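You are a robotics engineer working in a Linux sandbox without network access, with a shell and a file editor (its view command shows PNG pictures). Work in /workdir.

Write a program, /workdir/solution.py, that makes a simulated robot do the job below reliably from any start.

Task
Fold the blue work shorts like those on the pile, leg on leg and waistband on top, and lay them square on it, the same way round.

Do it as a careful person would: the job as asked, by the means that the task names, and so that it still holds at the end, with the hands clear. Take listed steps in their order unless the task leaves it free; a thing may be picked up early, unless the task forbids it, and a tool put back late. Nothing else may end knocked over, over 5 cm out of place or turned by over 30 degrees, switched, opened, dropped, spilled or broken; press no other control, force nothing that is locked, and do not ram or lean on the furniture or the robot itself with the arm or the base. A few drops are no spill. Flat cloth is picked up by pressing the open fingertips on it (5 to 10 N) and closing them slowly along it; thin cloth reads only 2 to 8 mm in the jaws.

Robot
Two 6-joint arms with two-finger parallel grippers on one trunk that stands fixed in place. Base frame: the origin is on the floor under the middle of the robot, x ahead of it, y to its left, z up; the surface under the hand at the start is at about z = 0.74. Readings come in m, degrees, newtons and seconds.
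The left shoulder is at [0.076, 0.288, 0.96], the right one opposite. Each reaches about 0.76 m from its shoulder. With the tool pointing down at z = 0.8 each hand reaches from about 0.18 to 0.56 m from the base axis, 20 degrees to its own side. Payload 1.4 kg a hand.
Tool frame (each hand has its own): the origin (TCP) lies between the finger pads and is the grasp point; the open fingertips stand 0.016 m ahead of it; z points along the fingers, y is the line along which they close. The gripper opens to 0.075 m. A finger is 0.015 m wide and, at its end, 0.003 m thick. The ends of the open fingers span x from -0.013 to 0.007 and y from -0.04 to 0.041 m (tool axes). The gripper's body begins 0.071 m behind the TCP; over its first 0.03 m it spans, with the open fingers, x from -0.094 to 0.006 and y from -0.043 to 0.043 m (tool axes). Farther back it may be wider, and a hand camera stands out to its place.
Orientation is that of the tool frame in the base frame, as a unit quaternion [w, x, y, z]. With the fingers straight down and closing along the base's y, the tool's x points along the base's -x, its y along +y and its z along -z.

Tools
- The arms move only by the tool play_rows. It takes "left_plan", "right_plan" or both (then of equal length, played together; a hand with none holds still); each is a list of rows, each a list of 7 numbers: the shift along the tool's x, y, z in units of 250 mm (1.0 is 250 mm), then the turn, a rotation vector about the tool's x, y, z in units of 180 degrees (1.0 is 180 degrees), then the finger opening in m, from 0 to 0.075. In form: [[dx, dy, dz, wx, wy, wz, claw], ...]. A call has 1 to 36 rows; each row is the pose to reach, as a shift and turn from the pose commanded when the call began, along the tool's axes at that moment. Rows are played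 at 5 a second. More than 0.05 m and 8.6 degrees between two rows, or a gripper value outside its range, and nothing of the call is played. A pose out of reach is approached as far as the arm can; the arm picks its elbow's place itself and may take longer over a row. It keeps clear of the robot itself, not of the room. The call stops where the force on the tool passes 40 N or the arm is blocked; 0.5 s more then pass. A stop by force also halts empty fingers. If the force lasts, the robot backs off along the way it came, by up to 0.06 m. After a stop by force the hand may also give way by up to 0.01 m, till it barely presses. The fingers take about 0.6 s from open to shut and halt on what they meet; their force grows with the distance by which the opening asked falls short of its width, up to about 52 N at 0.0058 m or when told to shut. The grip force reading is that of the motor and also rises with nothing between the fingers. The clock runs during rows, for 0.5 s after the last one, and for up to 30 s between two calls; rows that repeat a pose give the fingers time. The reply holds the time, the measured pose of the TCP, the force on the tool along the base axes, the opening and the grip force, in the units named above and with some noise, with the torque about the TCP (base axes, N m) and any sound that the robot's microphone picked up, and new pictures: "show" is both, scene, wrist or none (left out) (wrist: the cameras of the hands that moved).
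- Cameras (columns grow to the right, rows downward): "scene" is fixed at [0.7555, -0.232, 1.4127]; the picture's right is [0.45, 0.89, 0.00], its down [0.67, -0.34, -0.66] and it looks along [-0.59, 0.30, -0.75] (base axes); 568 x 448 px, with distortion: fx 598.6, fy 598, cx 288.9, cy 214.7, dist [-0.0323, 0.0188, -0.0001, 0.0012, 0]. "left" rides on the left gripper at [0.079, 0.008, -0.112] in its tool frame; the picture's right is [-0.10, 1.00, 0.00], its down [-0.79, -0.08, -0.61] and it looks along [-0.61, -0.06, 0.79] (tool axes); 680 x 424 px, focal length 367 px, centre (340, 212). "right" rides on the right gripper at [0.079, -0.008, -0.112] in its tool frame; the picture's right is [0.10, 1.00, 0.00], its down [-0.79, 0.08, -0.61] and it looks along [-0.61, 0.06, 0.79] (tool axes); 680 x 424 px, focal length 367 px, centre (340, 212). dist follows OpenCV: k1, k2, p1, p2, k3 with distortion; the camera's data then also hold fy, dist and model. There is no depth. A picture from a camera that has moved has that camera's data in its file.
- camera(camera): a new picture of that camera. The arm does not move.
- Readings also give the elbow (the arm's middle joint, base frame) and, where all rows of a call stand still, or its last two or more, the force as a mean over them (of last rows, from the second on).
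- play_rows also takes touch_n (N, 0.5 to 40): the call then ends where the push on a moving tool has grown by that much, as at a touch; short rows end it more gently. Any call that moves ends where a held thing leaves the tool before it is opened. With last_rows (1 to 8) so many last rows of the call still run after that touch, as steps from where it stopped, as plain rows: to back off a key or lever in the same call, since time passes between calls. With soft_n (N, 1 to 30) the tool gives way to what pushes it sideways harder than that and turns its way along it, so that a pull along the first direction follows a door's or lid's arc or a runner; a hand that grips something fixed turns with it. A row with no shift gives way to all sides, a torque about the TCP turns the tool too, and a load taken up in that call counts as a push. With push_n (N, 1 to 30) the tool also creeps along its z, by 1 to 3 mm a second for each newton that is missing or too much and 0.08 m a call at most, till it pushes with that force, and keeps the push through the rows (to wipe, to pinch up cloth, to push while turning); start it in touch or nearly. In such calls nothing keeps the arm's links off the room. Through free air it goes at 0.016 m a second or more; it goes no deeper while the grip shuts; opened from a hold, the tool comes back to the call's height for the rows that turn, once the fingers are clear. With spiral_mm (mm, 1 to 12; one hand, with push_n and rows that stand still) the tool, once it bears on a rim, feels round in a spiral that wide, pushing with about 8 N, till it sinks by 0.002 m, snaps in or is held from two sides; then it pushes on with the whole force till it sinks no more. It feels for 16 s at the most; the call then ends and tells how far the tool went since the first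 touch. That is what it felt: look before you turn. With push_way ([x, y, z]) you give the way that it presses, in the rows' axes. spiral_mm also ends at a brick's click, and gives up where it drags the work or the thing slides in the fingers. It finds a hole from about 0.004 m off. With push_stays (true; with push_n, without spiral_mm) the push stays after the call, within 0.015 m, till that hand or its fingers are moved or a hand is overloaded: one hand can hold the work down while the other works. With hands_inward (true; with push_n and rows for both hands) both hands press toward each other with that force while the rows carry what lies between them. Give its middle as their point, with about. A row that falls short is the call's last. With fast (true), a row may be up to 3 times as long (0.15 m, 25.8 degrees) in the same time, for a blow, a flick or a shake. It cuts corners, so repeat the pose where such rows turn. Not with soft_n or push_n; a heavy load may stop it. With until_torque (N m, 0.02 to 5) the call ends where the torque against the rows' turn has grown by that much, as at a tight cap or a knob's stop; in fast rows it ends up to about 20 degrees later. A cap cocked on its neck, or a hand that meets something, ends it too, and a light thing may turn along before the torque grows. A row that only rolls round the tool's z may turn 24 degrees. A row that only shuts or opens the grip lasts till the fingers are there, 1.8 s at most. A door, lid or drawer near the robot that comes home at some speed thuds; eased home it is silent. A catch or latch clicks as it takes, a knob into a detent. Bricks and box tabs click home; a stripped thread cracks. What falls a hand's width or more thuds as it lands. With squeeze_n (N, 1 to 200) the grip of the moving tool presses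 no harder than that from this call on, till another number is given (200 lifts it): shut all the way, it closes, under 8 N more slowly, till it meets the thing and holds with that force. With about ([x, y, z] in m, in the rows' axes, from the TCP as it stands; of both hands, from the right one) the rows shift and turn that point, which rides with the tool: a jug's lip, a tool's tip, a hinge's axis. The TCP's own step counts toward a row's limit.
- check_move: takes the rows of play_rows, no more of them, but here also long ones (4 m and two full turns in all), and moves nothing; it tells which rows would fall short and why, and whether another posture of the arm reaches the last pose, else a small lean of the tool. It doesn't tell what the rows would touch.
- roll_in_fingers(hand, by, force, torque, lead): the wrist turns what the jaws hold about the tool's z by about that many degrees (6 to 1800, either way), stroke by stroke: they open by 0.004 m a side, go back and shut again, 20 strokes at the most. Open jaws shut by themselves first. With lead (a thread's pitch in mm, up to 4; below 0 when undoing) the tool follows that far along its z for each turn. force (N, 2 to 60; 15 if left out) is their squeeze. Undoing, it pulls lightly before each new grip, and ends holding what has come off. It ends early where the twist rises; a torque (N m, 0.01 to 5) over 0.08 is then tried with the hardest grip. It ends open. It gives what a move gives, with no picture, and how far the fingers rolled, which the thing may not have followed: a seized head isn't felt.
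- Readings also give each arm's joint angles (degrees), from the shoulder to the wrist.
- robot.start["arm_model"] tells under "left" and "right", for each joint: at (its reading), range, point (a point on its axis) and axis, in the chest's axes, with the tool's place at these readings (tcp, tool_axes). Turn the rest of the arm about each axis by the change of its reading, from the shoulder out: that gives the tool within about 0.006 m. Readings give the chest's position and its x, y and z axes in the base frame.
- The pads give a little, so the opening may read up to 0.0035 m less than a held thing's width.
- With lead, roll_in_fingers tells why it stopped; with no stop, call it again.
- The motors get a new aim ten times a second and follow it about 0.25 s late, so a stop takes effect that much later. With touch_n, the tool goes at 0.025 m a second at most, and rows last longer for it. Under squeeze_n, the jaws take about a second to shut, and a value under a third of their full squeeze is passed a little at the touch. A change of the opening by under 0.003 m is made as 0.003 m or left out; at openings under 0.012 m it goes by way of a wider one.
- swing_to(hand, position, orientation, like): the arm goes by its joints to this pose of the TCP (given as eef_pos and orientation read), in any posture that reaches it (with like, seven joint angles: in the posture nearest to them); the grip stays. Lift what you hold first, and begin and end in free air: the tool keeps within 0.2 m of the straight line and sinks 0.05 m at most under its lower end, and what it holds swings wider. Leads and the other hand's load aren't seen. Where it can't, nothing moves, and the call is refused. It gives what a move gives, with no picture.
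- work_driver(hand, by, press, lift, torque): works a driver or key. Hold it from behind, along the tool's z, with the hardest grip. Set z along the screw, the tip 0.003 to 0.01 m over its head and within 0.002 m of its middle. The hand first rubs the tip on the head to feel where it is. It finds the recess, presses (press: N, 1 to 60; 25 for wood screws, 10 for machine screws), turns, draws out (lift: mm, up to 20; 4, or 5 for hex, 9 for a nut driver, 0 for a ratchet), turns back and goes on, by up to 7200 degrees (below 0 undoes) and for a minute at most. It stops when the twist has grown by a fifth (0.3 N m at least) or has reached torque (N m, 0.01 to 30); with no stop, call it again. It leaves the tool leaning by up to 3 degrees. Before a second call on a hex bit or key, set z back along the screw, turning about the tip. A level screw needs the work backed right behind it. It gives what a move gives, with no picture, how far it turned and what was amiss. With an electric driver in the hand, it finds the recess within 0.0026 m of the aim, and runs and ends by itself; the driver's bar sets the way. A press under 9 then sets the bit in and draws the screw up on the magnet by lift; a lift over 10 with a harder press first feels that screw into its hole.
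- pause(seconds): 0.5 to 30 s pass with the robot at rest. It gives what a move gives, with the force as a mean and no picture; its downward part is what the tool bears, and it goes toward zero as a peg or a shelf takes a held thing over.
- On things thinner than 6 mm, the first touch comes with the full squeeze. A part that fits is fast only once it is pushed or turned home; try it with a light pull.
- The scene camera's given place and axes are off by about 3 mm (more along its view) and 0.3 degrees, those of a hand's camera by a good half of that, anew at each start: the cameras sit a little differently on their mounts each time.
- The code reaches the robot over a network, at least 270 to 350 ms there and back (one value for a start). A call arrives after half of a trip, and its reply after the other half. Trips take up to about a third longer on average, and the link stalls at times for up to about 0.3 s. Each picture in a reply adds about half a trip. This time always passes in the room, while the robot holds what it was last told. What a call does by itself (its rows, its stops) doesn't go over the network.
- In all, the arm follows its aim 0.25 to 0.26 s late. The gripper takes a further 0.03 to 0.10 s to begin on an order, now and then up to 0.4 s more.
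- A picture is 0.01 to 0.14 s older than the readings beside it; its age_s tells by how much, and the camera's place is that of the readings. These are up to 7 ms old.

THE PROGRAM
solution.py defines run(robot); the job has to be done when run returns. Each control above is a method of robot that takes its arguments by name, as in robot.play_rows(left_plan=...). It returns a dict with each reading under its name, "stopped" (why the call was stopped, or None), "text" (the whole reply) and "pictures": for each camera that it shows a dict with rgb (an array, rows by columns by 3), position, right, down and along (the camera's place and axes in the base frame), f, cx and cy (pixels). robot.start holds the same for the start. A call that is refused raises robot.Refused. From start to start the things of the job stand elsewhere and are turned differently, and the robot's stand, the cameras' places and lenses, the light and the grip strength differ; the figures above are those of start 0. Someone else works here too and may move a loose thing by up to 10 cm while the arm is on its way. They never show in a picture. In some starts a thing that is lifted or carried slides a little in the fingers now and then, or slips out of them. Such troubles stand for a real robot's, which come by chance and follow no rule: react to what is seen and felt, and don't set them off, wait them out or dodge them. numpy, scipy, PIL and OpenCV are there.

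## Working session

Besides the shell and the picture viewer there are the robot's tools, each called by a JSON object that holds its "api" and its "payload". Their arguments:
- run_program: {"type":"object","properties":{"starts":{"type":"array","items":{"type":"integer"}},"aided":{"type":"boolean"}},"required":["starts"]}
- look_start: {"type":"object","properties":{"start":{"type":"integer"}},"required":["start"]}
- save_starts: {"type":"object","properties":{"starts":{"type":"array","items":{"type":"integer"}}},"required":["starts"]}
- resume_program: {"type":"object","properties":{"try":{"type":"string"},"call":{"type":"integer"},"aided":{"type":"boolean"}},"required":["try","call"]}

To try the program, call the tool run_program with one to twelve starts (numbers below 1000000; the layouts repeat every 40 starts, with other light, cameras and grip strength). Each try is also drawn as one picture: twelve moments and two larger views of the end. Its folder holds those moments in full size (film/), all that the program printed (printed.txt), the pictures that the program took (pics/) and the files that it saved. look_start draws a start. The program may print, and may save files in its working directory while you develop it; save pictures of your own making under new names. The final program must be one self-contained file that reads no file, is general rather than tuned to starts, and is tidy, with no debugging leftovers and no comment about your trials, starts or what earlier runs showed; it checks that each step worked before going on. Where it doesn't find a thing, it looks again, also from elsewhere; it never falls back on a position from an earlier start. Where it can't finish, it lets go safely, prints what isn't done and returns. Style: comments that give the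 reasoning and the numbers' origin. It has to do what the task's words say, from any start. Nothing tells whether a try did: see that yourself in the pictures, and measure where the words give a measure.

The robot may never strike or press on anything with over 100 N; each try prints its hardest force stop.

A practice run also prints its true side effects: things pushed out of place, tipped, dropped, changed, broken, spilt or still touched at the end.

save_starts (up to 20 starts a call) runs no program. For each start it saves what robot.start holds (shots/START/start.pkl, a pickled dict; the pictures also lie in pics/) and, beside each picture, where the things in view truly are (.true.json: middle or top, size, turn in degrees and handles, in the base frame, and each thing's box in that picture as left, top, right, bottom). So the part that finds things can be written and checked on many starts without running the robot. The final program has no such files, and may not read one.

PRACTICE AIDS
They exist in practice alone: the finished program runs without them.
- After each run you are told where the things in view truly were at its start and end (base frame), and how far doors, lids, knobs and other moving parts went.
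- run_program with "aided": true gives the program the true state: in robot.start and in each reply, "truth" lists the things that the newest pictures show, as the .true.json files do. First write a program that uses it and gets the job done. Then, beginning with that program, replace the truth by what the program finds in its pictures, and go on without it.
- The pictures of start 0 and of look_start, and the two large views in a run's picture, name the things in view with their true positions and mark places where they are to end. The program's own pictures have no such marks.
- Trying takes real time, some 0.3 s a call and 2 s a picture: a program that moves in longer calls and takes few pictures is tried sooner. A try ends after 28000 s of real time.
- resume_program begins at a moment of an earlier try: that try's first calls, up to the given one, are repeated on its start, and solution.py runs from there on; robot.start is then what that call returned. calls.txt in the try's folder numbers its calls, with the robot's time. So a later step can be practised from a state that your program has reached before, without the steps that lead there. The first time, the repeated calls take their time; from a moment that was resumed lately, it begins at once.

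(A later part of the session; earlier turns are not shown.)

```bash
cd /workdir; sed -n 420,760p solution.py
```

```text
    return {hand: row[1:] for hand, row in rows.items()}


class Arm:
    """Kinematics from the robot's arm model, and the arm's errors once they are known."""

    def __init__(self, model, chest):
        self.at = np.radians(model["at"])[JOINTS]
        self.points = np.array(model["point"])[JOINTS] + chest
        self.axes = np.array(model["axis"])[JOINTS]
        self.axes /= np.linalg.norm(self.axes, axis=1)[:, None]
        self.tcp = np.array(model["tcp"]) + chest
        self.tool = Rotation.from_matrix(np.array(model["tool_axes"]).T).as_matrix()
        self.least, self.most = np.radians(np.array(model["range"])[JOINTS] + (3, -3)).T
        self.least[2] = np.radians(35)      # an elbow this much bent has 2 cm of reach to spare
        self.error = np.zeros(12)           # joint offsets, then the camera's turn and shift

        # Measured in pictures of known things, the offsets turn the tool by degrees everywhere,
        # but their shift vanishes with the hand straight ahead of the shoulder.
        self.vanishing = np.zeros((6, 6))
        ahead = self.inverse(vec(0.4, self.points[0, 1], 0.87), pointing_down(0))[0]
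        self.vanishing[3:] = self.forward(ahead)[2][3:]

    def forward(self, angles):
        """The true TCP and tool axes at these joint readings, and the Jacobian (turn, shift)."""
        turn, shift, points, axes = np.eye(3), np.zeros(3), [], []
        for point, axis, change in zip(self.points, self.axes, angles - self.at):
            points.append(turn @ point + shift)
            axes.append(turn @ axis)
            joint = rotation(axis * change)
            turn, shift = turn @ joint, shift + turn @ (point - joint @ point)
        tcp = turn @ self.tcp + shift
        jacobian = np.hstack([axes, np.cross(axes, tcp - np.array(points))]).T
        twist = (jacobian - self.vanishing) @ self.error[:6]
        return tcp + twist[3:], rotation(twist[:3]) @ turn @ self.tool, jacobian

    def lever(self, angles):
        """How joint offsets turn and shift the tool away from its reading."""
        return self.forward(angles)[2] - self.vanishing

    def bearing(self, place):
        return heading_of(place - self.points[0])

    def distance(self, place):
        return np.linalg.norm((place - self.points[0])[:2])

    def inverse(self, tcp, axes, angles=None):
        """Joint readings for a true pose, elbow up, and whether they reach it (damped least squares)."""
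        if angles is None:
            angles = np.radians([self.bearing(tcp) * self.axes[0, 2], 25, 90, 55, 90, 0])
        scale = np.repeat([0.3, 1.0], 3)
        for _ in range(40):
            now, tool, jacobian = self.forward(angles)
            miss = scale * np.r_[cv2.Rodrigues(axes @ tool.T)[0][:, 0], tcp - now]
            if np.linalg.norm(miss) < 3e-4:
                return angles, True
            jacobian *= scale[:, None]
            jacobian *= np.where(miss @ jacobian < 0, angles > self.least, angles < self.most)
            step = jacobian.T @ np.linalg.solve(jacobian @ jacobian.T + 1e-4 * np.eye(6), miss)
            if np.abs(step).max() < 1e-4:
                break
            angles = np.clip(angles + step * min(1, 0.5 / np.abs(step).max()), self.least, self.most)
        return angles, False

    def reaching(self, tip, axes, heading=None):
        """The orientation, leaned outward no more than it takes for the fingertips to get there."""
        heading = self.bearing(tip) if heading is None else heading
        for tilt in range(0, 76, 3):
            leaned = lean(tilt, heading) @ axes
            if self.inverse(tip - leaned @ TIP, leaned)[1]:
                return leaned
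        raise Failed(f"{np.round(tip, 2)} is out of reach")


class Bot:
    """The robot, moved by true fingertip poses and with corrected cameras.

    For each hand, goal is the true pose last aimed at and commanded the pose that was
    sent for it; the rows of a call count from the latter.
    """

    def __init__(self, robot):
        self.robot, self.reply = robot, robot.start
        chest = np.array(robot.start["chest position"])
        self.arms = {hand: Arm(robot.start["arm_model"][hand], chest) for hand in HANDS}
        self.commanded, self.goal, self.lens = {}, {}, {}
        for hand in HANDS:
            tcp, axes = self.reading(hand)
            self.lens[hand] = (robot.start["pictures"][hand]["position"] - tcp) @ axes - TIP
            self.adopt(hand, min(self.gap(hand), 0.075))
        self.first_views = [self.view(camera) for camera in HANDS + ("scene",)]

    def gap(self, hand):
        return float(self.reply[hand + "_finger_gap"])

    def angles(self, hand):
        return np.radians(self.reply[hand + "_joint angles"])[JOINTS]

    def reading(self, hand):
        w, x, y, z = self.reply[hand + "_orientation"]
        return np.array(self.reply[hand + "_eef_pos"]), Rotation.from_quat([x, y, z, w]).as_matrix()

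    def fingertips(self, hand):
        """Where the fingertips truly are, and the tool's true axes."""
        arm, (tcp, axes) = self.arms[hand], self.reading(hand)
        twist = arm.lever(self.angles(hand)) @ arm.error[:6]
        axes = rotation(twist[:3]) @ axes
        return tcp + twist[3:] + axes @ TIP, axes

    def adopt(self, hand, gap):
        """Take the measured pose as the commanded one, as the robot does after a stop."""
        self.commanded[hand] = Way(*self.reading(hand), gap, ZERO)
        self.goal[hand] = Way(*self.fingertips(hand), gap, ZERO)

    def view(self, camera):
        """A camera's newest picture. The lever tells how the arm's errors turn and shift it."""
        picture = self.reply["pictures"][camera]
        if camera not in HANDS:
            return View(picture)
        arm, (tcp, axes) = self.arms[camera], self.reading(camera)
        lever = np.zeros((6, 12))
        lever[:, :6] = arm.lever(self.angles(camera))
        lever[:3, 6:9] = lever[3:, 9:] = axes
        lever[3:, 6:9] = np.cross(axes.T, tcp - picture["position"]).T
        view = View(picture, camera, tcp, lever)
        view.correct(lever @ arm.error)
        return view

    def _commands(self, hand, rows):
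        """The poses to ask for: less the arm's errors, plus the joints' give under the force.

        The soft joints are springs, so this sets a force better than the force reading can.
        """
        arm, angles, poses = self.arms[hand], self.angles(hand), []
        for tip, axes, gap, force in rows:
            tcp = tip - axes @ TIP
            angles = arm.inverse(tcp, axes, angles)[0]
            jacobian = arm.forward(angles)[2]
            give = jacobian.T @ np.r_[np.cross(axes @ TIP, force), force] / STIFFNESS
            twist = jacobian @ give - arm.lever(angles) @ arm.error[:6]
            poses.append(Way(tcp + twist[3:], rotation(twist[:3]) @ axes, gap, ZERO))
        return poses

    def move(self, step=0.045, look=False, **ways):
        """Move one or both hands through waypoints; with look, return their views at the end.

        The rows stay just inside the limits of play_rows: 0.05 m, 8.6 degrees, 36 a call.
        Before a picture, one still row lets the arm come to rest.
        """
        goals = cut(self.goal, {hand: way + [Way()] * look for hand, way in ways.items()}, step, 7.8)
        rows = cut(self.commanded, {hand: self._commands(hand, goals[hand]) for hand in ways}, 0.0495, 8.5)
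        count = len(next(iter(rows.values())))
        for first in range(0, count, 36):
            call = {"show": "wrist"} if look and first + 36 >= count else {}
            for hand in ways:
                tcp, axes = self.commanded[hand][:2]
                call[hand + "_plan"] = [
                    np.r_[(row.tip - tcp) @ axes / 0.25, rotation_vector(axes.T @ row.axes) / np.pi,
                          np.clip(row.gap, 0, 0.075)].tolist() for row in rows[hand][first:first + 36]]
            try:
                self.reply = self.robot.play_rows(**call)
            except self.robot.Refused as refusal:
                raise Failed(f"a move was refused: {refusal}") from refusal
            trouble = self.reply["stopped"] or ("out of reach" in self.reply["text"] and "out of reach")
            for hand in ways:
                self.commanded[hand], self.goal[hand] = rows[hand][:first + 36][-1], goals[hand][-1]
                if trouble:
                    self.adopt(hand, self.commanded[hand].gap)
            if trouble:
                raise Failed(f"a move was stopped: {trouble}")
        return [self.view(hand) for hand in ways] if look else None

    def travel(self, look=False, **targets):
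        """Go through free air with all joints turning evenly, which keeps every pose within reach."""
        ends, ways = {}, {}
        for hand, target in targets.items():
            goal = self.goal[hand]
            target = Way(*(old if new is None else new for old, new in zip(goal._replace(force=ZERO), target)))
            ends[hand] = [self.arms[hand].inverse(w.tip - w.axes @ TIP, w.axes)[0] for w in (goal, target)], target
        count = max(int(np.degrees(np.abs(b - a).max()) / 20) + 1 for (a, b), _ in ends.values())
        for hand, ((a, b), target) in ends.items():
            ways[hand] = []
            for k in np.arange(1, count) / count:
                tcp, axes, _ = self.arms[hand].forward(a + k * (b - a))
                gap = self.goal[hand].gap + k * (target.gap - self.goal[hand].gap)
                ways[hand].append(Way(tcp + axes @ TIP, axes, gap, ZERO))
            ways[hand].append(target)
        return self.move(look=look, **ways)


# ---------------------------------------------------------------- skills

# Out of the way: 0.2 m above the table, each hand on its own side.
PARKED = {hand: Way(vec(0.3, 0.36 * side, 0.95), pointing_down(-65 * side, 3), 0.0)
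          for hand, side in SIDE.items()}

# Pinched cloth lies double in the jaws and reads about 2 mm a layer; empty jaws read 0.
# These are the least readings for a grip on one layer and on a whole folded edge.
ONE_LAYER, ALL_LAYERS = 0.0012, 0.0048


def resting(place, axes, gap, height):
    """The fingertips' middle when their lowest edge is at a height above the table."""
    return vec(place[0], place[1], TABLE + height + 0.01 * abs(axes[2, 0]) + gap / 2 * abs(axes[2, 1]))


def reach(bot, hand, tip, axes, gap=None, heading=None):
    return Way(tip, bot.arms[hand].reaching(tip, axes, heading), gap)


def viewpoint(bot, hand, place, heading, tilt=0.0, height=0.34):
    """The pose that puts a hand's camera over a place; shut fingers hide least.

    Views that measure keep the hand upright or leaning back: leaning out by some 20 degrees,
    it may point degrees away from where the calibration has it.
    """
    axes = pointing_down(heading, tilt)
    return reach(bot, hand, vec(place[0], place[1], TABLE + height) - axes @ bot.lens[hand], axes, 0.0)


def look_from_both_sides(bot, place, back=0.065, height=0.34):
    """Two views that face each other. The cameras look 38 degrees ahead, so they stand off."""
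    return bot.travel(look=True, **{
        hand: viewpoint(bot, hand, place + vec(-back, side * 0.27, 0), -78 * side, 0, height)
        for hand, side in SIDE.items()})


def look_down(bot, place, swing=70):
    """Two steep views by the right hand, turned so that its fingers hide different parts.

    From above, an error in the height of a thick thing hardly shifts its outline.
    """
    arm, views = bot.arms["right"], []
    bearing, now = arm.bearing(place), heading_of(-bot.goal["right"].axes[:, 0])
    inward = min(0.05, arm.distance(place) - 0.28)
    for heading in sorted((bearing - swing, bearing + swing), key=lambda h: abs(h - now)):
        spot = place - inward * toward(bearing) - 0.1 * toward(heading)
        views += bot.travel(look=True, right=viewpoint(bot, "right", spot, heading, -22, 0.43))
    return views


def pinch(bot, hand, thing, place, axes, gap, shift, force, depth, least, lift=0.03, edge=None):
    """Press the open fingertips on the cloth, shut them along it, and lift.

    The thing (outline and frame) is checked once more from just above, as it may have been
    moved meanwhile; where millimetres count, the place follows an edge as seen from there.
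    With a shift of half the gap while the jaws shut, one finger stands still and the other
    rakes the edge up to it. Depth is the cloth's thickness.
    """
    press, (outline, frame) = up(-force), thing
    views = bot.travel(look=True, **{hand: Way(resting(place, axes, gap, depth + 0.06), axes, gap)})
    if conflict(views, outline, frame) > 0.3:   # lenient, as so near a view holds little of the outline
        raise Failed("the cloth is no longer where it was seen")
    if edge:
        place = fit(views, edge, frame).placed(frame.local(place))
    bot.move(0.02, **{hand: [Way(resting(place, axes, gap, depth + 0.022)),
                             Way(resting(place, axes, gap, depth)), Way(force=press), Way()]})
    for _ in range(3):
        done = 1 - bot.gap(hand) / gap
        ways = [Way(resting(place + k * shift, axes, gap * (1 - k), depth), axes, gap * (1 - k), press)
                for k in np.arange(1, 9) / 8 if k > done + 0.05 or k == 1]
        try:
            bot.move(**{hand: ways + [Way()]})
            break
        except Failed:      # cloth that shifts between the closing jaws stops the call as a lost hold
            continue
    bot.move(0.02, **{hand: [Way(gap=0.0, force=ZERO), Way(bot.goal[hand].tip + up(lift))]})
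    if bot.gap(hand) < least:
        raise Failed(f"the pinch holds only {1000 * bot.gap(hand):.1f} mm of cloth")


def carry(bot, hand, ways, step=0.03):
    """Move held cloth, at 0.15 m a second so that it does not billow, and check the hold."""
    bot.move(step, **{hand: ways})
    if bot.gap(hand) < ONE_LAYER:
        raise Failed("the cloth slipped out of the fingers")


def gliding(bot, hand, start, end, heading, turn, gap, force, height):
    """A pose above the cloth, and waypoints that press on it, slide it along and rise again.

    The fingertips grip the cloth better than the table does, whose drag is about 0.3 of
    the press. Open fingertips are two points, so they turn the cloth with them too.
    """
    along = (end - start) / (np.linalg.norm(end - start) + 0.005)
    ways = []
    for k in np.linspace(0, 1, 4):
        place, facing = start + k * (end - start), heading + k * turn
        farthest = resting(place, np.eye(3), 0, height + 0.03) + 0.01 * toward(facing)
        axes = bot.arms[hand].reaching(farthest, pointing_down(facing), facing)
        ways.append(Way(resting(place, axes, gap, height), axes, gap, up(-force) + 0.3 * force * along))
    first, last = ways[0], ways[-1]
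    above = first._replace(tip=first.tip + up(0.06), force=ZERO)
    return above, ([Way(first.tip), Way(force=up(-force))] + ways
                   + [Way(force=up(-force)), Way(force=ZERO), Way(last.tip + up(0.06))])


def glide(bot, hand, start, end, turn=0.0, gap=0.07, force=10):
    heading = bot.arms[hand].bearing((start + end) / 2) - turn / 2
    above, ways = gliding(bot, hand, start, end, heading, turn, gap, force, 0.008)
    bot.travel(**{hand: above})
    bot.move(0.025, **{hand: ways})


def let_go(bot):
    """Lower whatever is held, open, and take both hands up and aside."""
    for hand in HANDS:
        tip, axes, gap, _ = bot.goal[hand]
        ways = []
        if gap < 0.02 and bot.gap(hand) > ONE_LAYER:
            tip = vec(tip[0], tip[1], min(tip[2], TABLE + 0.06))
            ways += [reach(bot, hand, tip, axes)._replace(force=ZERO), Way(gap=0.04), Way()]
        if tip[2] < TABLE + 0.12:
            ways += [Way(force=ZERO), reach(bot, hand, vec(tip[0], tip[1], TABLE + 0.12), axes)]
        if ways:
            bot.move(0.03, **{hand: ways})
    bot.travel(**PARKED)


# ---------------------------------------------------------------- steps

class Job:
    """What is known so far."""

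    def __init__(self):
        self.shorts = None      # the frame that the shorts would have if they were unfolded
        self.folds = 0          # how many folds have been lifted: waist, leg, waistband
        self.pile = None        # the frame of the pile's top pair
        self.outlook = None     # how the pile was looked at
        self.before = None      # those views, without the new pair on it
        self.undone = set()     # what fell short without stopping the work

    @property
    def pair(self):
        return self.shorts.at(*FOLD)

    @pair.setter
    def pair(self, frame):
        self.shorts = frame.at(*-FOLD)
```

```bash
cd /workdir; sed -n 760,1123p solution.py
```

```text
def survey(bot, job):
    """Find the flat shorts, and calibrate the arms on them from three unlike poses each."""
    def roughly(views):
        return search(views, FLAT, Frame((0.22, 0), 0), 0.24, 30, 0.03)     # anywhere within reach

    views = list(bot.first_views)
    for nearer in (0.0, 0.03, 0.05):
        middle = roughly(views)(0.25, 0)[1] / 2
        views = [] if nearer else views
        for x, y, z, heading, tilt in ((0.22, 0.22, 0.985, 0, -8), (0.42, 0.28, 0.955, -75, 0),
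                                       (0.5, 0.22, 0.865, -10, 8)):
            views += bot.move(look=True, **{
                hand: [reach(bot, hand, vec(x, middle + side * (y - nearer), z + nearer / 2),
                             pointing_down(side * heading, tilt), 0.075)] for hand, side in SIDE.items()})
        flat, errors = calibrate(views, roughly(views))
        if support(views, FLAT, flat) > 0.8:    # between them, the views see nearly all of the outline
            for hand in HANDS:
                bot.arms[hand].error = errors[hand]
                bot.goal[hand] = Way(*bot.fingertips(hand), 0.075, ZERO)
            job.shorts = flat
            return
    raise Failed("the pictures do not show the flat shorts")


def slide_to_left_hand(bot, job):
    """Slide the shorts, with both hands, to where the left hand reaches both hems' corners.

    The waistband then lies just inside the table's near edge. The left hand, which pulls,
    goes 12 mm farther, so that the cloth between the hands stays taut.
    """
    goal = Frame((0.19, 0.185), np.clip(job.shorts.heading, -8, 8) - 3)
    for _ in range(3):
        if np.linalg.norm(job.shorts.origin - goal.origin) > 0.05:
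            above, ways = {}, {}
            for hand, spot, force, lead in (("left", (0.22, 0.2), 9, 0.012), ("right", (0.23, -0.13), 8, 0.0)):
                start, end = job.shorts(*spot), goal(*spot) + lead * goal.v
                first, last = bot.arms[hand].bearing(start), bot.arms[hand].bearing(end)
                above[hand], ways[hand] = gliding(bot, hand, start, end, first, last - first, 0.05, force, 0.004)
            if conflict(bot.travel(look=True, **above), FLAT, job.shorts) > 0.2:
                raise Failed("the shorts are no longer where they were seen")
            job.shorts = goal
            bot.move(0.025, **ways)
        views = bot.travel(look=True, left=Way(goal(0.03, 0.15, 0.23), pointing_down(0, -6), 0.0),
                           right=Way(goal(0.06, -0.25, 0.23), pointing_down(25, -4), 0.0))
        job.shorts = expect("the waist", views, WAIST, locate(views, FLAT, job.shorts), 0, 0)
        if np.linalg.norm(job.shorts.origin - goal.origin) <= 0.05:
            return
    raise Failed("the shorts do not slide")


def fold_waist(bot, job):
    """Lay the waistband's left end on its right end.

    The end (v = 0.197) is raked 40 mm inward, so the grip lies about 0.155 m from the
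    middle. On an arc flatter than a circle the cloth stays slack and drags nothing along.
    """
    waist = job.shorts
    gap, axes = 0.04, pointing_down(waist.heading, -20)     # leaning back keeps the wrist off the trunk
    bot.travel(right=Way(vec(0.33, -0.25, 0.95), pointing_down(35)))
    pinch(bot, "left", (WAIST, waist), waist(0.022, 0.177), axes, gap, -gap / 2 * waist.v, 8, 0.003, ONE_LAYER)
    job.folds, radius = 1, 0.152
    arc = [waist(0.022 - 0.018 * k, radius * np.cos(k * np.pi) - 0.006 * k, 0.014 + 0.7 * radius * np.sin(k * np.pi))
           for k in np.arange(1, 7) / 6]
    carry(bot, "left", [reach(bot, "left", tip, axes, heading=-90) for tip in arc])

    # Leaving outward, low over the cloth, strokes the raked end flat again.
    tip, out = arc[-1], -waist.v
    axes = bot.arms["left"].reaching(tip + 0.05 * out + up(0.05), axes, -90)
    bot.move(0.025, left=[Way(tip + 0.012 * out, gap=0.03), Way(), Way(tip + 0.05 * out + up(0.004), axes),
                          Way(tip + 0.05 * out + up(0.07))])


def fold_leg(bot, job):
    """Lay the left hem's outer corner on the right one's."""
    waist, gap, inset = job.shorts, 0.045, 0.03

    # Folding the waist swings the left leg toward the robot by about 53 degrees.
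    guess = waist.at(0.2, 0.245, 53).at(-LENGTH, -HEM_WIDTH)
    views = bot.travel(look=True, left=Way(guess(0.44, 0.28, 0.13), pointing_down(guess.heading), 0.075),
                       right=viewpoint(bot, "right", waist(0.2, -0.41), waist.heading + 80))
    corner = expect("the left hem's corner", views[:1], HEM_CORNER, guess, 0.1, 25)
    job.shorts = leg = expect("the right leg", views[1:], LEGS, waist, 0.1, 15)
    bot.travel(right=PARKED["right"])
    pinch(bot, "left", (HEM_CORNER, corner), corner(LENGTH - inset, HEM_WIDTH - gap / 2),
          pointing_down(corner.heading), gap, ZERO, 12, 0.002, ONE_LAYER)
    job.folds = 2

    # The way arches over the crotch, so the leg hangs slack until it is spread at the end.
    # The pinch has gathered a gap's width of cloth; 8 mm more make up for the slack.
    start = resting(bot.goal["left"].tip, np.eye(3), 0, 0.014)
    end = leg(LENGTH - inset, -HEM_WIDTH + gap - 0.008, 0.014)
    middle, top = (start + end) / 2, waist(0.27, -0.03, 0.16)
    job.undone.add("spreading the upper leg")   # if dropped, it may lie crumpled inside the outline, unseen
    carry(bot, "left", [
        reach(bot, "left", middle + (start - middle) * np.cos(k * np.pi) + (top - middle) * np.sin(k * np.pi),
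              pointing_down(corner.heading + (leg.heading - corner.heading) * min(1, 1.3 * k)))
        for k in np.arange(1, 9) / 8], 0.035)
    job.undone.remove("spreading the upper leg")
    clear = end - 0.03 * leg.v + vec(-0.012, 0, 0.004)
    bot.move(0.025, left=[Way(end - 0.008 * leg.v, gap=0.03), Way(),
                          reach(bot, "left", clear, pointing_down(leg.heading)), Way(clear + vec(-0.03, 0.02, 0.07))])
    job.shorts = expect("leg on leg", look_from_both_sides(bot, leg(0.26, -0.14)), HALF, leg)


def smooth_hem(bot, job):
    """Brush the upper leg outward over its side seam, too lightly to move the lower one."""
    for start, end in (((0.43, -0.24), (0.455, -0.34)), ((0.33, -0.235), (0.335, -0.325))):
        glide(bot, "right", job.shorts(*start), job.shorts(*end), gap=0.0, force=0.5)
    bot.travel(right=PARKED["right"])


def fold_band(bot, job):
    """Carry the waistband over the legs, to where it lies in the pairs on the pile."""
    # The hand must stand beyond x = 0.26 m to close along the shorts, so they go ahead a little.
    half = job.shorts
    ahead = max(0.01, 0.26 - half(0, -0.1)[0])
    glide(bot, "left", half(0.3, -0.14), half(0.3 + ahead, -0.14), gap=0.05, force=8)
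    job.shorts = half.at(ahead, 0)
    views = look_from_both_sides(bot, job.shorts(0.2, -0.13))
    job.shorts = half = expect("leg on leg", views, HALF, job.shorts)
    band = fit(views, BAND, half)

    # The near finger rakes both layers of the band up to the far one, which stands 80 mm
    # from the edge. Lifted high and drawn back, the cloth hangs square below the hand, and
    # the hems, 0.4 m of cloth ahead, slide in within reach.
    gap, held, high = 0.07, 0.08, 0.2
    axes = pointing_down(half.heading - 90)
    place = band(held - gap / 2, -0.11)
    across = half.local(place)[1]
    back = (0.25 - half(0, across)[0]) / half.u[0]
    aside = across + 0.14 * (0.14 - back)       # slightly leftward, or the legs would swing round
    legs = half.at(back + 0.4 - held - LENGTH, 0.02)
    bot.travel(right=viewpoint(bot, "right", legs(0.23, -0.47), legs.heading + 90, 0, 0.37))
    pinch(bot, "left", (BAND, band), place, axes, gap, gap / 2 * half.u, 16, 0.004, ALL_LAYERS, 0.04)
    job.shorts, job.folds = legs, 3

    def through(frame, points):
        return [reach(bot, "left", frame(u, v, z), lean(tilt, frame.heading) @ axes, heading=frame.heading)
                for u, v, z, tilt in points]

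    carry(bot, "left", through(half, [(held + 0.02, across, 0.7 * high, 0),
                                      (min(held, back + 0.05), (across + aside) / 2, high, 0), (back, aside, high, 0)]))
    views = bot.move(look=True, right=[Way()])
    if not borne_out(views, LEGS, locate(views, LEGS, legs, 0.08)):
        views += bot.travel(look=True, right=viewpoint(bot, "right", legs(0.33, -0.42), legs.heading + 20, -5, 0.4))
    job.shorts = legs = expect("the hems", views, LEGS, legs, 0.08)

    # Where the band lands decides where the fold forms: 68 mm beyond the hems, as on the pile.
    land, v = LENGTH + 0.068 - held, -0.097
    carry(bot, "left", through(legs, [(land - 0.2, v, 0.97 * high, 0), (land - 0.1, v, 0.8 * high, -5),
                                      (land - 0.03, v, 0.45 * high, -10), (land, v, 0.03, -15)]))
    opened, lifted = through(legs, [(land + 0.01, v, 0.028, -10), (land + 0.01, v, 0.1, 0)])
    bot.move(0.02, left=[opened._replace(gap=0.035), Way(), lifted])


def unroll_band(bot, job):
    """Turn out the band, which the pinch has left rolled up, and see that it lies flat.

    The shut fingers, leaning 25 degrees, skim the pair at 16 mm, just over its four layers.
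    They catch only the roll and tip it forward. If they drag the whole pair along instead,
    it is slid back, and the next stroke runs 5 mm higher.
    """
    def look():
        views = look_from_both_sides(bot, job.pair(*MIDDLE))    # a rolled band hides more of the outline
        job.pair = expect("the folded pair", views, PAIR_WITHOUT_BAND, job.pair, 0.18, 30, least=0.5)
        return views

    lip = np.array([[(0.232, v, 0.015) for v in np.arange(-0.16, -0.025, 0.005)]])  # along a flat band's middle
    look()
    home, spare = job.pair, 0.0
    for across in (-0.1, -0.06, -0.14):
        pair = job.pair
        axes = lean(25, pair.heading) @ pointing_down(pair.heading - 90)
        ways = [reach(bot, "left", pair(u, across, z + spare), axes, 0.0, pair.heading)
                for u, z in ((0.06, 0.1), (0.07, 0.017), (0.17, 0.016), (0.28, 0.022), (0.28, 0.09))]
        bot.travel(left=ways[0])
        bot.move(0.02, left=ways[1:])
        flat = np.mean(evidence(look(), job.pair.placed(lip)) < 0) < 0.1
        if np.linalg.norm(job.pair.origin - home.origin) > 0.04:
            start, turn = job.pair(0.06, -0.15), home.heading - job.pair.heading
            job.pair, spare = home, spare + 0.005
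            glide(bot, "left", start, home(0.06, -0.15), turn)
            look()
        if flat:        # a pat closes the band's open end
            return glide(bot, "left", job.pair(0.24, -0.13), job.pair(0.24, -0.13), gap=0.075, force=3)
    job.undone.add("getting the waistband quite flat")


def find_pile(bot, job):
    """Search the table's right end, and measure the pile from views that are centred on it.

    The spots cover what the right hand reaches there. A partial fit, of 0.3 of the outline
    or more, centres the next look; with less the search goes on to the next spot.
    """
    for spot in ((0.4, -0.52), (0.45, -0.68), (0.35, -0.38)):
        pile = Frame(spot, 0).at(*-MIDDLE)
        for swing in (70, 70, 50):
            job.outlook = pile(*MIDDLE), swing
            job.before = look_down(bot, *job.outlook)
            pile = locate(job.before, PILE, pile, 0.18, 30)
            seen = support(job.before, PILE, pile)
            if seen > 0.65 and np.linalg.norm(pile(*MIDDLE) - job.outlook[0]) < 0.08:
                # The outline is that of the whole stack; its top pair lies 8 mm and 2.3 degrees off it.
                job.pile = Frame(pile(*MIDDLE + (0.008, -0.001)), pile.heading + 2.3).at(*-MIDDLE)
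                return
            if seen < 0.3:
                break
    raise Failed("the pictures do not show the pile")


# Drawn by its near right corner, the pair trails behind the hand like a cart with a 0.19 m
# shaft. The way below, in the pile's frame, ends with a straight stretch just long enough
# to swing it square, and needs less reach than a pull along the pile's diagonal would.
CORNER_START = (0.205, 0.07, 35)   # beside the pile, 7 cm clear of it: u, v and the pair's turn
CORNER_VIA = (0.262, -0.104)
CORNER_END = (0.021, -0.258)      # the pinch gathers 50 mm of the edge, which unrolls toward u = 0


def line_up(bot, job):
    """Slide the folded pair to its starting place beside the pile."""
    bot.travel(left=PARKED["left"])
    find_pile(bot, job)

    # The pinch needs a nearly upright hand, which reaches 0.49 m: by a far pile the pair starts nearer.
    u, v, turn = CORNER_START
    nearer = np.clip(bot.arms["right"].distance(job.pile(u, v)) - 0.49, 0, 0.04)
    goal = job.pile.at(u - nearer, v, turn).at(0, 0.279)
    for _ in range(3):
        # Pressed near its centre of weight it follows the hand, less up to 16 mm and 8 % of the
        # turn, as the cloth gives; on its way it also swings left by 7 degrees a metre.
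        start, end = job.pair(0.09, -0.15), goal(0.09, -0.15)
        lag = (end - start) * 0.016 / max(np.linalg.norm(end - start), 0.16)
        turn, job.pair = goal.heading - job.pair.heading, goal
        glide(bot, "right", start, end + lag, 1.08 * turn - 7 * np.linalg.norm(end - start))
        views = look_down(bot, goal(*MIDDLE))
        job.pair = locate(views, PAIR, goal)
        if support(views, PAIR, job.pair) < 0.5 or conflict(views, PAIR, job.pair) > 0.2:
            job.pair = goal
            raise Failed("the pictures do not show the folded pair beside the pile")
        if conflict(views, PILE, job.pile) > 0.3:
            raise Failed("the pile is no longer where it was seen")
        # Roughly is enough here: the pull starts from where the pair is seen and swings it square.
        if np.linalg.norm(job.pair(*MIDDLE) - goal(*MIDDLE)) < 0.03 and abs(job.pair.heading - goal.heading) < 10:
            return
    raise Failed("the folded pair does not slide")


def pull_onto_pile(bot, job):
    """Pinch all layers at the near right corner and draw the pair onto the pile."""
    pair, pile, span = job.pair, job.pile, 0.06

    # The near finger stands on the table, 8 mm off the fold; the far one rakes toward it.
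    # A lean of 10 degrees raises that one by the thickness of the pressed pair.
    place = pair(span / 2 - 0.008, -0.251)
    axes = lean(10, pair.heading) @ pointing_down(pair.heading - 88)
    axes = bot.arms["right"].reaching(place + up(0.06), axes, pair.heading)
    pinch(bot, "right", (PAIR_WITHOUT_BAND, pair), place, axes, span / -axes[2, 2], -span / 2 * pair.u,
          10, 0.002, ALL_LAYERS, edge=NEAR_CORNER)

    # A pair that starts nearer swings farther round; a bow in the last stretch makes up for it.
    via, end, turned = pile(*CORNER_VIA), pile(*CORNER_END, 0.05), pair.heading - pile.heading
    nearer = CORNER_START[0] - pile.local(pair(0, -0.279))[0]
    bow = via + 0.6 * (end - via) + 0.55 * nearer * toward(pile.heading - 55)

    # At 85 mm the corner clears the pile; lifted much higher, the hem would hang and tuck under.
    # The fingers lean along the cloth, so that it leaves them without a kink.
    for place, height, turn, tilt in ((bot.goal["right"].tip, 0.085, turned, 30), (via, 0.085, turned, 30),
                                      (bow, 0.08, 0.3 * turned, 30), (end, 0.05, 0, 15)):
        axes = lean(tilt, pile.heading + turn) @ pointing_down(pile.heading + turn - 85)
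        carry(bot, "right", [reach(bot, "right", vec(place[0], place[1], TABLE + height), axes)])

    # The cloth's drag holds the soft arm back by 1 to 3 cm; the reading tells by how much.
    end = end + (end - bot.fingertips("right")[0]) * (1, 1, 0)
    carry(bot, "right", [reach(bot, "right", end, axes)])

    # Backing out before rising lays the gathered edge down instead of lifting it.
    opened, drawn, lifted = (reach(bot, "right", end - by * pile.u + up(z), axes, 0.035)
                             for by, z in ((0.01, 0.004), (0.045, 0.01), (0.045, 0.08)))
    bot.move(0.02, right=[opened, Way(), drawn, lifted])


def check_result(bot, job):
    """Compare the pile's outline with what it was: the task allows 2.5 cm at the edges."""
    views = look_down(bot, *job.outlook)
    top = fit(views, ON_PILE, job.pile, (0.05, 0.04, 0.03, 0.02, 0.015, 0.012, 0.012), job.before)
    if not borne_out(views, ON_PILE, top, 0.5):     # part of the border is that of the lower pairs
        raise Failed("the pictures do not show the pair on the pile")
    edges = job.pile.local(top.placed(np.c_[PAIR.points, PAIR.foot]))[:, :2]
    off = np.abs(np.r_[edges.min(0) - PAIR.points.min(0), edges.max(0) - PAIR.points.max(0)]).max()
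    if off > 0.025:
        raise Failed(f"the pair lies {100 * off:.1f} cm off the pile's edges")


# ---------------------------------------------------------------- the job

STEPS = ((survey, "finding the shorts"),
         (slide_to_left_hand, "sliding them within reach"),
         (fold_waist, "folding the waist"),
         (fold_leg, "laying leg on leg"),
         (smooth_hem, "smoothing the hem"),
         (fold_band, "folding the waistband over"),
         (unroll_band, "flattening the waistband"),
         (line_up, "sliding the pair to the pile"),
         (pull_onto_pile, "laying it on the pile"),
         (check_result, "getting it square"))

# How the shorts can lie between steps: the folds, the outline, its place in the shorts' frame, and
# the first and the last of the steps that can go on from there. The least specific comes last.
STAGES = ((3, PAIR_WITHOUT_BAND, FOLD, 6, 7), (2, HALF, ZERO[:2], 4, 5), (0, FLAT, ZERO[:2], 1, 1),
          (1, WAIST_FOLDED, ZERO[:2], 3, 3))


def take_stock(bot, job, failed):
    """After a failed step, look from up to six places how the shorts lie; gives the next step."""
    if job.shorts is None:
        return failed
    views = []
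    for back, height in ((0.065, 0.36), (0.15, 0.4), (0.0, 0.3)):
        views += look_from_both_sides(bot, job.shorts(0.33, -0.12), back, height)
        best = 0.3, job.shorts      # a likelier fit than this centres the next look
        for folds, outline, place, first, last in STAGES:
            if folds > job.folds:   # with their left half behind a hand, flat shorts look folded
                continue
            frame = locate(views, outline, job.shorts.at(*place), 0.18, 45)
            if borne_out(views, outline, frame):
                job.shorts, job.folds = frame.at(*-place), folds
                return int(np.clip(failed, first, last))
            best = max(best, (merit(views, outline, frame), frame.at(*-place)), key=lambda pair: pair[0])
        job.shorts = best[1]
    raise Failed("the pictures show no stage of the folding to go on from")


def finish(bot):
    """Clear the hands. A move that is stopped backs off by itself, so it is worth repeating."""
    for _ in range(3):
        try:
            return let_go(bot)
        except Failed as trouble:
            print(f"Trouble while clearing the hands: {trouble}.")


def run(robot):
    """Take the steps in turn. After a failure, let go, look afresh and go on, four times at most."""
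    bot, job, step, retries = Bot(robot), Job(), 0, 4
    while step < len(STEPS):
        action, name = STEPS[step]
        try:
            action(bot, job)
            step += 1
        except Failed as trouble:
            print(f"Trouble while {name}: {trouble}.")
            if action is check_result or retries == 0:
                break
            retries -= 1
            finish(bot)
            try:
                step = take_stock(bot, job, step)
            except Failed as trouble:
                print(f"Giving up: {trouble}.")
                break
    finish(bot)
    undone = sorted(job.undone) + [name for _, name in STEPS[step:]]
    print(f"Not done: {', '.join(undone)}." if undone else "The shorts are folded and lie square on the pile.")
```

```bash
cd /workdir/d4; cat x5.py; echo ------; cat nud.py; echo ------; cat ev.py; echo -----; cat dev.py
```

```text
NUDGES = dict(A=((0.15, -0.16), 1.0, 0.042), B=((0.15, -0.16), 2.5, 0.042), C=((0.215, -0.15), 1.5, 0.039))
def smooth_top(bot, job):
    k = int(bot.robot.start['pictures']['scene']['position'][0] * 1e4) % 3
    on_pile('laid', bot)
    for name in ('ABC' * 2)[k:k + 3]:
        (u, v), force, height = NUDGES[name]
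        log('N variant', name)
        glide(bot, "right", job.pile(u, v), job.pile(u + 0.017, v + 0.006), gap=0.0, force=force, height=height)
rewire()
------
import sys,glob,re,numpy as np
R={}
for d in sorted(glob.glob(f'/workdir/runs/{sys.argv[1]}_*')):
    prev=None;i=0;v='-'
    for l in open(d+'/log.txt'):
        if l.startswith('N variant'): v=l.split()[2]
        if l.startswith(('N laid','N brush')) and 'HR(' in l:
            c=np.array(re.findall(r'-?\d+',l[l.index('HR('):])[:16],int)
            if prev is not None:
                R.setdefault(v,[]).append((i,d[-4:],c-prev,c));i+=1
            prev=c
for v in sorted(R):
    print('variant',v)
    for i,s,x,c in sorted(R[v],key=lambda r:r[0]): print(' ',i,s,f'dWR({x[9]} {x[10]}) dWL({x[6]} {x[7]}) dN({x[12]} {x[13]}) dHR {x[0]} dHL {x[3]} | WR {c[9]} WL {c[6]} N({c[12]} {c[13]}) top {c[15]}')
------
# stdin lines: start  HRx HRy HLx HLy WLx WLy WRx WRy Nx Ny Mx My (mm) [pile x y yaw] -> pile frame
from off import *
T=json.load(open('/workdir/d4/piles.json'));A=[]
for l in sys.stdin:
    a=list(map(float,l.split()))
    if not a: continue
    p=[a[13]/1000,a[14]/1000,a[15]] if len(a)>13 else T[str(int(a[0])%40)];P=Frame(p[:2],p[2]+90).at(*-MIDDLE)
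    c=P.local(np.c_[np.array(a[1:13]).reshape(6,2)/1000,np.zeros(6)])[:,:2]*1000;A.append(c)
    print(int(a[0]),' '.join(f'{n}({x:4.0f} {y:4.0f})' for n,(x,y) in zip(['HR','HL','WL','WR','N','M'],c)))
print('mean',np.mean(A,0).round().astype(int).tolist());print('sd',np.std(A,0).round().astype(int).tolist())
-----


# ================= development hooks
import pickle, time, sys
np.set_printoptions(precision=3, suppress=True, linewidth=200)
D = dict(n=0, bot=None, f=None, t0=time.time(), tag='start')
def log(*a):
    if D['f'] is None: D['f'] = open('log.txt', 'w')
    print(*a, file=D['f'], flush=True)
def truth_line(frame=None):
    T = [t for t in D['bot'].reply.get('truth', []) if 'own_corners' in t]
    if not T: return ''
    t = T[0]; c = np.array(t['own_corners'] + [t['neck']]); c = frame.local(c) if frame else c
    return ' '.join(n + '(' + ' '.join(f'{v*1000:.0f}' for v in p) + ')' for n, p in zip(['HR', 'HL', 'WL', 'WR', 'N'], c)) + f" top {(t['top_z']-TABLE)*1000:.0f}"
def corners_line(frame):
    T = [t for t in D['bot'].reply.get('truth', []) if 'own_corners' in t]
    if not T: return ''
    c = frame.local(np.array(T[0]['corners']))
    return ' '.join('(' + ' '.join(f'{v*1000:.0f}' for v in p) + ')' for p in c)
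def note(tag, *a):
    if isinstance(a[0], Frame):
        f = a[0]; log('N', tag, f'({f.origin[0]*1000:.0f} {f.origin[1]*1000:.0f} {f.heading:.1f})', *[np.round(x, 2) for x in a[1:]], truth_line(f))
    else: log('N', tag, *[np.round(x * 1000, 1) for x in a])
_move, _view, _init = Bot.move, Bot.view, Bot.__init__
def caller():
    f = sys._getframe(2); names = []
    while f and f.f_code.co_name != 'run': names.append(f.f_code.co_name); f = f.f_back
    return [n for n in names if n[0] != '<' and n not in ('move', 'travel', 'work', 'init')][::-1] or ['run']
def init(s, robot): D['bot'] = s; _init(s, robot)
def move(s, *a, **k):
    who = '/'.join(caller())
    try: return _move(s, *a, **k)
    except Failed as e: log('STOP', who, e, [l[-110:] for l in s.reply['text'].split('\n') if 'out of reach' in l]); raise
    finally:
        L = s.reply; o = f"[{L['clock']:.1f}|{time.time()-D['t0']:.0f}] {who}"
        for h in HANDS:
            if h in k:
                p, R = s.fingertips(h); g = s.goal[h]
                o += f" |{h[0]} {(p*1000).round().astype(int)} e{((p-g[0])*1000).round().astype(int)} F{np.round(L[h+'_wrist_force']).astype(int)} g{s.gap(h)*1000:.1f} q{np.degrees(s.angles(h)).round().astype(int)}"
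        log(' '.join(o.split())); t = truth_line()
        if t: log('     T', t)
def view(s, camera):
    p = dict(s.reply['pictures'][camera]); v = _view(s, camera)
    p['read'] = {k: x for k, x in s.reply.items() if k not in ('pictures', 'text', 'arm_model')}; p['cam'] = camera
    p['x'] = {h: s.arms[h].error.copy() for h in HANDS}
    p['true'] = dict(position=v.position, right=v.axes[0], down=v.axes[1], along=v.axes[2], **{k: p[k] for k in ('f', 'cx', 'cy', 'fy', 'dist') if k in p})
    pickle.dump(p, open(f"s{D['n']:03d}_{caller()[0].replace('_','')}_{camera[0]}.pkl", 'wb')); D['n'] += 1
    return v
Bot.move, Bot.view, Bot.__init__ = move, view, init

def wrap(name, before=None, after=None):
    f = globals()[name]
    def g(*a, **k):
        if before: before(*a, **k)
        r = f(*a, **k)
        if after: after(r, *a, **k)
        return r
    g.__code__ = g.__code__.replace(co_name='work'); g.__name__ = name; globals()[name] = g
def oname(o): return [k for k, v in globals().items() if v is o][0]
_conflict, _print = conflict, print
def print(*a, **k):
    if 'file' not in k: log('N said', *a)
    _print(*a, **k)
wrap('locate', after=lambda r, v, o, *a, **k: note(oname(o) + '.' + caller()[0], r, support(v, o, r), _conflict(v, o, r)))
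wrap('conflict', after=lambda r, v, o, *a: log('N conflict', caller()[-1], oname(o), round(r, 2)) if caller()[-1] != 'borne_out' else None)
wrap('pinch', after=lambda r, bot, hand, *a, **k: note('gap', bot.gap(hand)))
wrap('fit', after=lambda r, v, o, pile, *a, **k: seen_top(D['bot'], pile, r) if o is ON_PILE else None)
wrap('take_stock', after=lambda r, *a: log('N said resume at', STEPS[r][1]))
def true_pile(bot, F):
    T = [t for t in bot.reply.get('truth', []) if 'folded' in t['name']]
    log('N truepile', *[np.round(np.r_[(F.local(np.array(t['centre']))[:2] - MIDDLE) * 1000, t['yaw'] + 90 - F.heading], 1) for t in sorted(T, key=lambda t: -t['centre'][2])])
def true_pose(bot, P):
    T = [t for t in bot.reply.get('truth', []) if 'own_corners' in t]; Q = [t for t in bot.reply.get('truth', []) if 'folded' in t['name'] and t['centre'][2] > 0.755]
    if not T or not Q: return ''
    P = Frame(Q[0]['centre'], Q[0]['yaw'] + 90).at(*-MIDDLE); c = P.local(np.array(T[0]['corners']))[:, :2]
    M = np.array([(0, 0), (0, -0.279), (0.194, -0.302), (0.262, 0)]); C = np.array([c[np.argmin(np.linalg.norm(c - m, axis=1))] for m in M])
    a, b = M - M.mean(0), C - C.mean(0); h = np.degrees(np.arctan2((a[:, 0] * b[:, 1] - a[:, 1] * b[:, 0]).sum(), (a * b).sum()))
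    return str(np.r_[(C.mean(0) + about_z(h)[:2, :2] @ (MIDDLE - M.mean(0)) - MIDDLE) * 1000, h].round().astype(int))
def seen_top(bot, P, top):
    e = P.local(top.placed(np.c_[PAIR.points, PAIR.foot]))[:, :2]; off = np.abs(np.r_[e.min(0) - PAIR.points.min(0), e.max(0) - PAIR.points.max(0)]).max()
    log('N top seen', np.r_[(P.local(top(*MIDDLE))[:2] - MIDDLE) * 1000, top.heading - P.heading, off * 1000].round().astype(int), 'true', true_pose(bot, P), truth_line(P))
    true_pile(bot, P); note('end', P); log('N c1', corners_line(P))
wrap('pull_onto_pile', before=lambda bot, job: log('N path', *np.r_[CORNER_VIA, CORNER_END] * 1000) or log('N start', np.round(job.pile.local(job.pair(0, -0.279))[:2] * 1000), round(job.pair.heading - job.pile.heading, 1), corners_line(job.pair)))
def dragged(r, bot, hand, *a):
    if hand == 'right': P = D['job'].pile; log('N drag', np.round(P.local(bot.fingertips('right')[0]) * 1000), truth_line(P), 'C', corners_line(P))
wrap('carry', after=dragged)
wrap('survey', before=lambda bot, job: D.update(job=job))
def on_pile(tag, bot):
    P = D['job'].pile; log('N', tag, np.round(P.local(bot.fingertips('right')[0]) * 1000), truth_line(P), 'C', corners_line(P))
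def brushed(r, bot, hand, *a, **k):
    if 'smooth_top' in caller() or k.get('height', 0) > 0.02: on_pile('brush', bot)
wrap('glide', after=brushed)
wrap('smooth_top', before=lambda bot, job: on_pile('laid', bot))
def rewire():
    global STEPS
    STEPS = tuple((globals()[f.__name__], n) for f, n in STEPS)
rewire()
```

```bash
cd /workdir/d4; for f in e032.txt e035.txt e037.txt; do echo $f; python3 ev.py < $f; done; ls ../runs | cut -d_ -f1 | uniq -c | tail -12
```

```text
e032.txt
1036 HR( 201 -307) HL( 182 -304) WL( 270 -161) WR( 248 -202) N( 260  -20) M( 118 -132)
1037 HR( 201 -303) HL( 183 -310) WL( 266 -162) WR( 244 -184) N( 244    1) M( 109 -131)
1038 HR( 202 -298) HL( 187 -304) WL( 261 -159) WR( 241 -181) N( 241   -2) M( 108 -130)
1039 HR( 201 -302) HL( 188 -310) WL( 261 -181) WR( 240 -198) N( 256  -19) M( 113 -138)
1040 HR( 204 -294) HL( 186 -296) WL( 262 -148) WR( 239 -185) N( 244   -4) M( 109 -126)
1041 HR( 192 -311) HL( 181 -309) WL( 268 -175) WR( 249 -195) N( 257   -9) M( 114 -135)
1042 HR( 216 -299) HL( 198 -295) WL( 257 -156) WR( 237 -193) N( 242  -13) M( 111 -131)
1043 HR( 186 -308) HL( 166 -302) WL( 270 -145) WR( 253 -190) N( 256   -3) M( 113 -127)
1044 HR( 215 -297) HL( 194 -306) WL( 274 -158) WR( 252 -190) N( 254   -6) M( 118 -132)
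1045 HR( 210 -298) HL( 189 -301) WL( 270 -141) WR( 252 -182) N( 250   -1) M( 116 -125)
1046 HR( 207 -303) HL( 188 -297) WL( 273 -139) WR( 250 -185) N( 248   -1) M( 115 -126)
1047 HR( 208 -294) HL( 200 -295) WL( 258 -165) WR( 243 -178) N( 243    3) M( 110 -131)
1048 HR( 196 -308) HL( 194 -293) WL( 254 -182) WR( 238 -192) N( 252  -18) M( 109 -136)
1049 HR( 198 -305) HL( 192 -305) WL( 257 -170) WR( 243 -183) N( 247   -2) M( 110 -133)
1050 HR( 195 -308) HL( 176 -316) WL( 257 -171) WR( 239 -192) N( 250  -16) M( 109 -135)
1051 HR( 216 -302) HL( 207 -302) WL( 284 -159) WR( 259 -188) N( 261   -5) M( 126 -133)
1052 HR( 199 -306) HL( 194 -301) WL( 272 -170) WR( 248 -195) N( 258  -10) M( 116 -132)
1053 HR( 200 -298) HL( 182 -309) WL( 254 -168) WR( 239 -182) N( 238    5) M( 103 -133)
1054 HR( 200 -300) HL( 183 -305) WL( 267 -168) WR( 247 -190) N( 254   -5) M( 112 -131)
1055 HR( 199 -308) HL( 195 -303) WL( 272 -186) WR( 257 -199) N( 270  -13) M( 122 -137)
1056 HR( 200 -306) HL( 184 -313) WL( 270 -168) WR( 246 -193) N( 255  -10) M( 114 -132)
1057 HR( 209 -303) HL( 189 -304) WL( 256 -158) WR( 236 -193) N( 246  -13) M( 111 -130)
1058 HR( 187 -302) HL( 179 -305) WL( 268 -170) WR( 253 -181) N( 257    4) M( 112 -129)
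1059 HR( 200 -307) HL( 182 -314) WL( 272 -177) WR( 251 -211) N( 272  -28) M( 121 -137)
mean [[202, -303], [188, -304], [266, -164], [246, -190], [252, -8], [113, -132]]
sd [[8, 5], [9, 6], [8, 12], [7, 8], [8, 8], [5, 3]]
e035.txt
1060 HR( 207 -295) HL( 189 -292) WL( 273 -144) WR( 252 -186) N( 255   -2) M( 117 -124)
1061 HR( 196 -312) HL( 187 -312) WL( 259 -174) WR( 241 -199) N( 252  -19) M( 113 -136)
1062 HR( 189 -295) HL( 163 -301) WL( 271 -152) WR( 253 -189) N( 259   -4) M( 115 -123)
1063 HR( 202 -299) HL( 192 -298) WL( 260 -152) WR( 244 -186) N( 244   -3) M( 110 -127)
1064 HR( 181 -302) HL( 178 -309) WL( 258 -184) WR( 245 -191) N( 261   -8) M( 111 -131)
1065 HR( 196 -307) HL( 178 -298) WL( 274 -157) WR( 247 -203) N( 261  -17) M( 116 -130)
1066 HR( 215 -293) HL( 196 -291) WL( 276 -145) WR( 253 -190) N( 250   -3) M( 115 -131)
1067 HR( 216 -304) HL( 199 -305) WL( 264 -162) WR( 248 -196) N( 251  -16) M( 117 -135)
1068 HR( 205 -295) HL( 188 -296) WL( 270 -149) WR( 246 -186) N( 249   -4) M( 113 -125)
1069 HR( 204 -297) HL( 196 -293) WL( 265 -147) WR( 245 -183) N( 251   -6) M( 115 -125)
1070 HR( 202 -300) HL( 187 -299) WL( 266 -146) WR( 244 -185) N( 243    1) M( 109 -130)
1071 HR( 210 -296) HL( 194 -293) WL( 272 -153) WR( 252 -189) N( 254   -3) M( 117 -128)
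mean [[202, -300], [187, -299], [268, -155], [247, -190], [253, -7], [114, -129]]
sd [[10, 6], [10, 6], [6, 12], [4, 6], [6, 6], [3, 4]]
e037.txt
1072 HR( 200 -300) HL( 182 -310) WL( 269 -167) WR( 245 -188) N( 253   -6) M( 113 -129)
1073 HR( 198 -305) HL( 193 -294) WL( 263 -174) WR( 249 -194) N( 259   -9) M( 115 -132)
1074 HR( 197 -307) HL( 187 -319) WL( 267 -185) WR( 249 -185) N( 252   -2) M( 112 -140)
1075 HR( 225 -293) HL( 206 -304) WL( 280 -172) WR( 246 -211) N( 268  -27) M( 128 -134)
1076 HR( 192 -318) HL( 167 -319) WL( 274 -172) WR( 245 -215) N( 267  -30) M( 117 -138)
1077 HR( 205 -299) HL( 186 -296) WL( 269 -142) WR( 245 -182) N( 246   -1) M( 112 -124)
1078 HR( 200 -300) HL( 185 -303) WL( 263 -156) WR( 247 -176) N( 240    7) M( 107 -130)
1079 HR( 206 -297) HL( 190 -307) WL( 273 -163) WR( 251 -187) N( 256   -2) M( 116 -129)
1080 HR( 197 -304) HL( 179 -304) WL( 268 -163) WR( 247 -202) N( 260  -15) M( 115 -132)
1081 HR( 203 -304) HL( 200 -285) WL( 263 -168) WR( 244 -189) N( 249   -8) M( 112 -130)
1082 HR( 202 -300) HL( 185 -302) WL( 269 -165) WR( 247 -188) N( 253   -6) M( 114 -130)
1083 HR( 204 -297) HL( 188 -297) WL( 270 -161) WR( 248 -192) N( 263  -11) M( 118 -127)
mean [[202, -302], [187, -303], [269, -166], [247, -192], [255, -9], [115, -131]]
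sd [[8, 6], [10, 9], [5, 10], [2, 11], [8, 10], [5, 4]]
     12 028
     12 029
      2 030
     12 031
     12 032
     12 033
      8 034
     12 035
      8 036
     12 037
      6 038
      9 039
```

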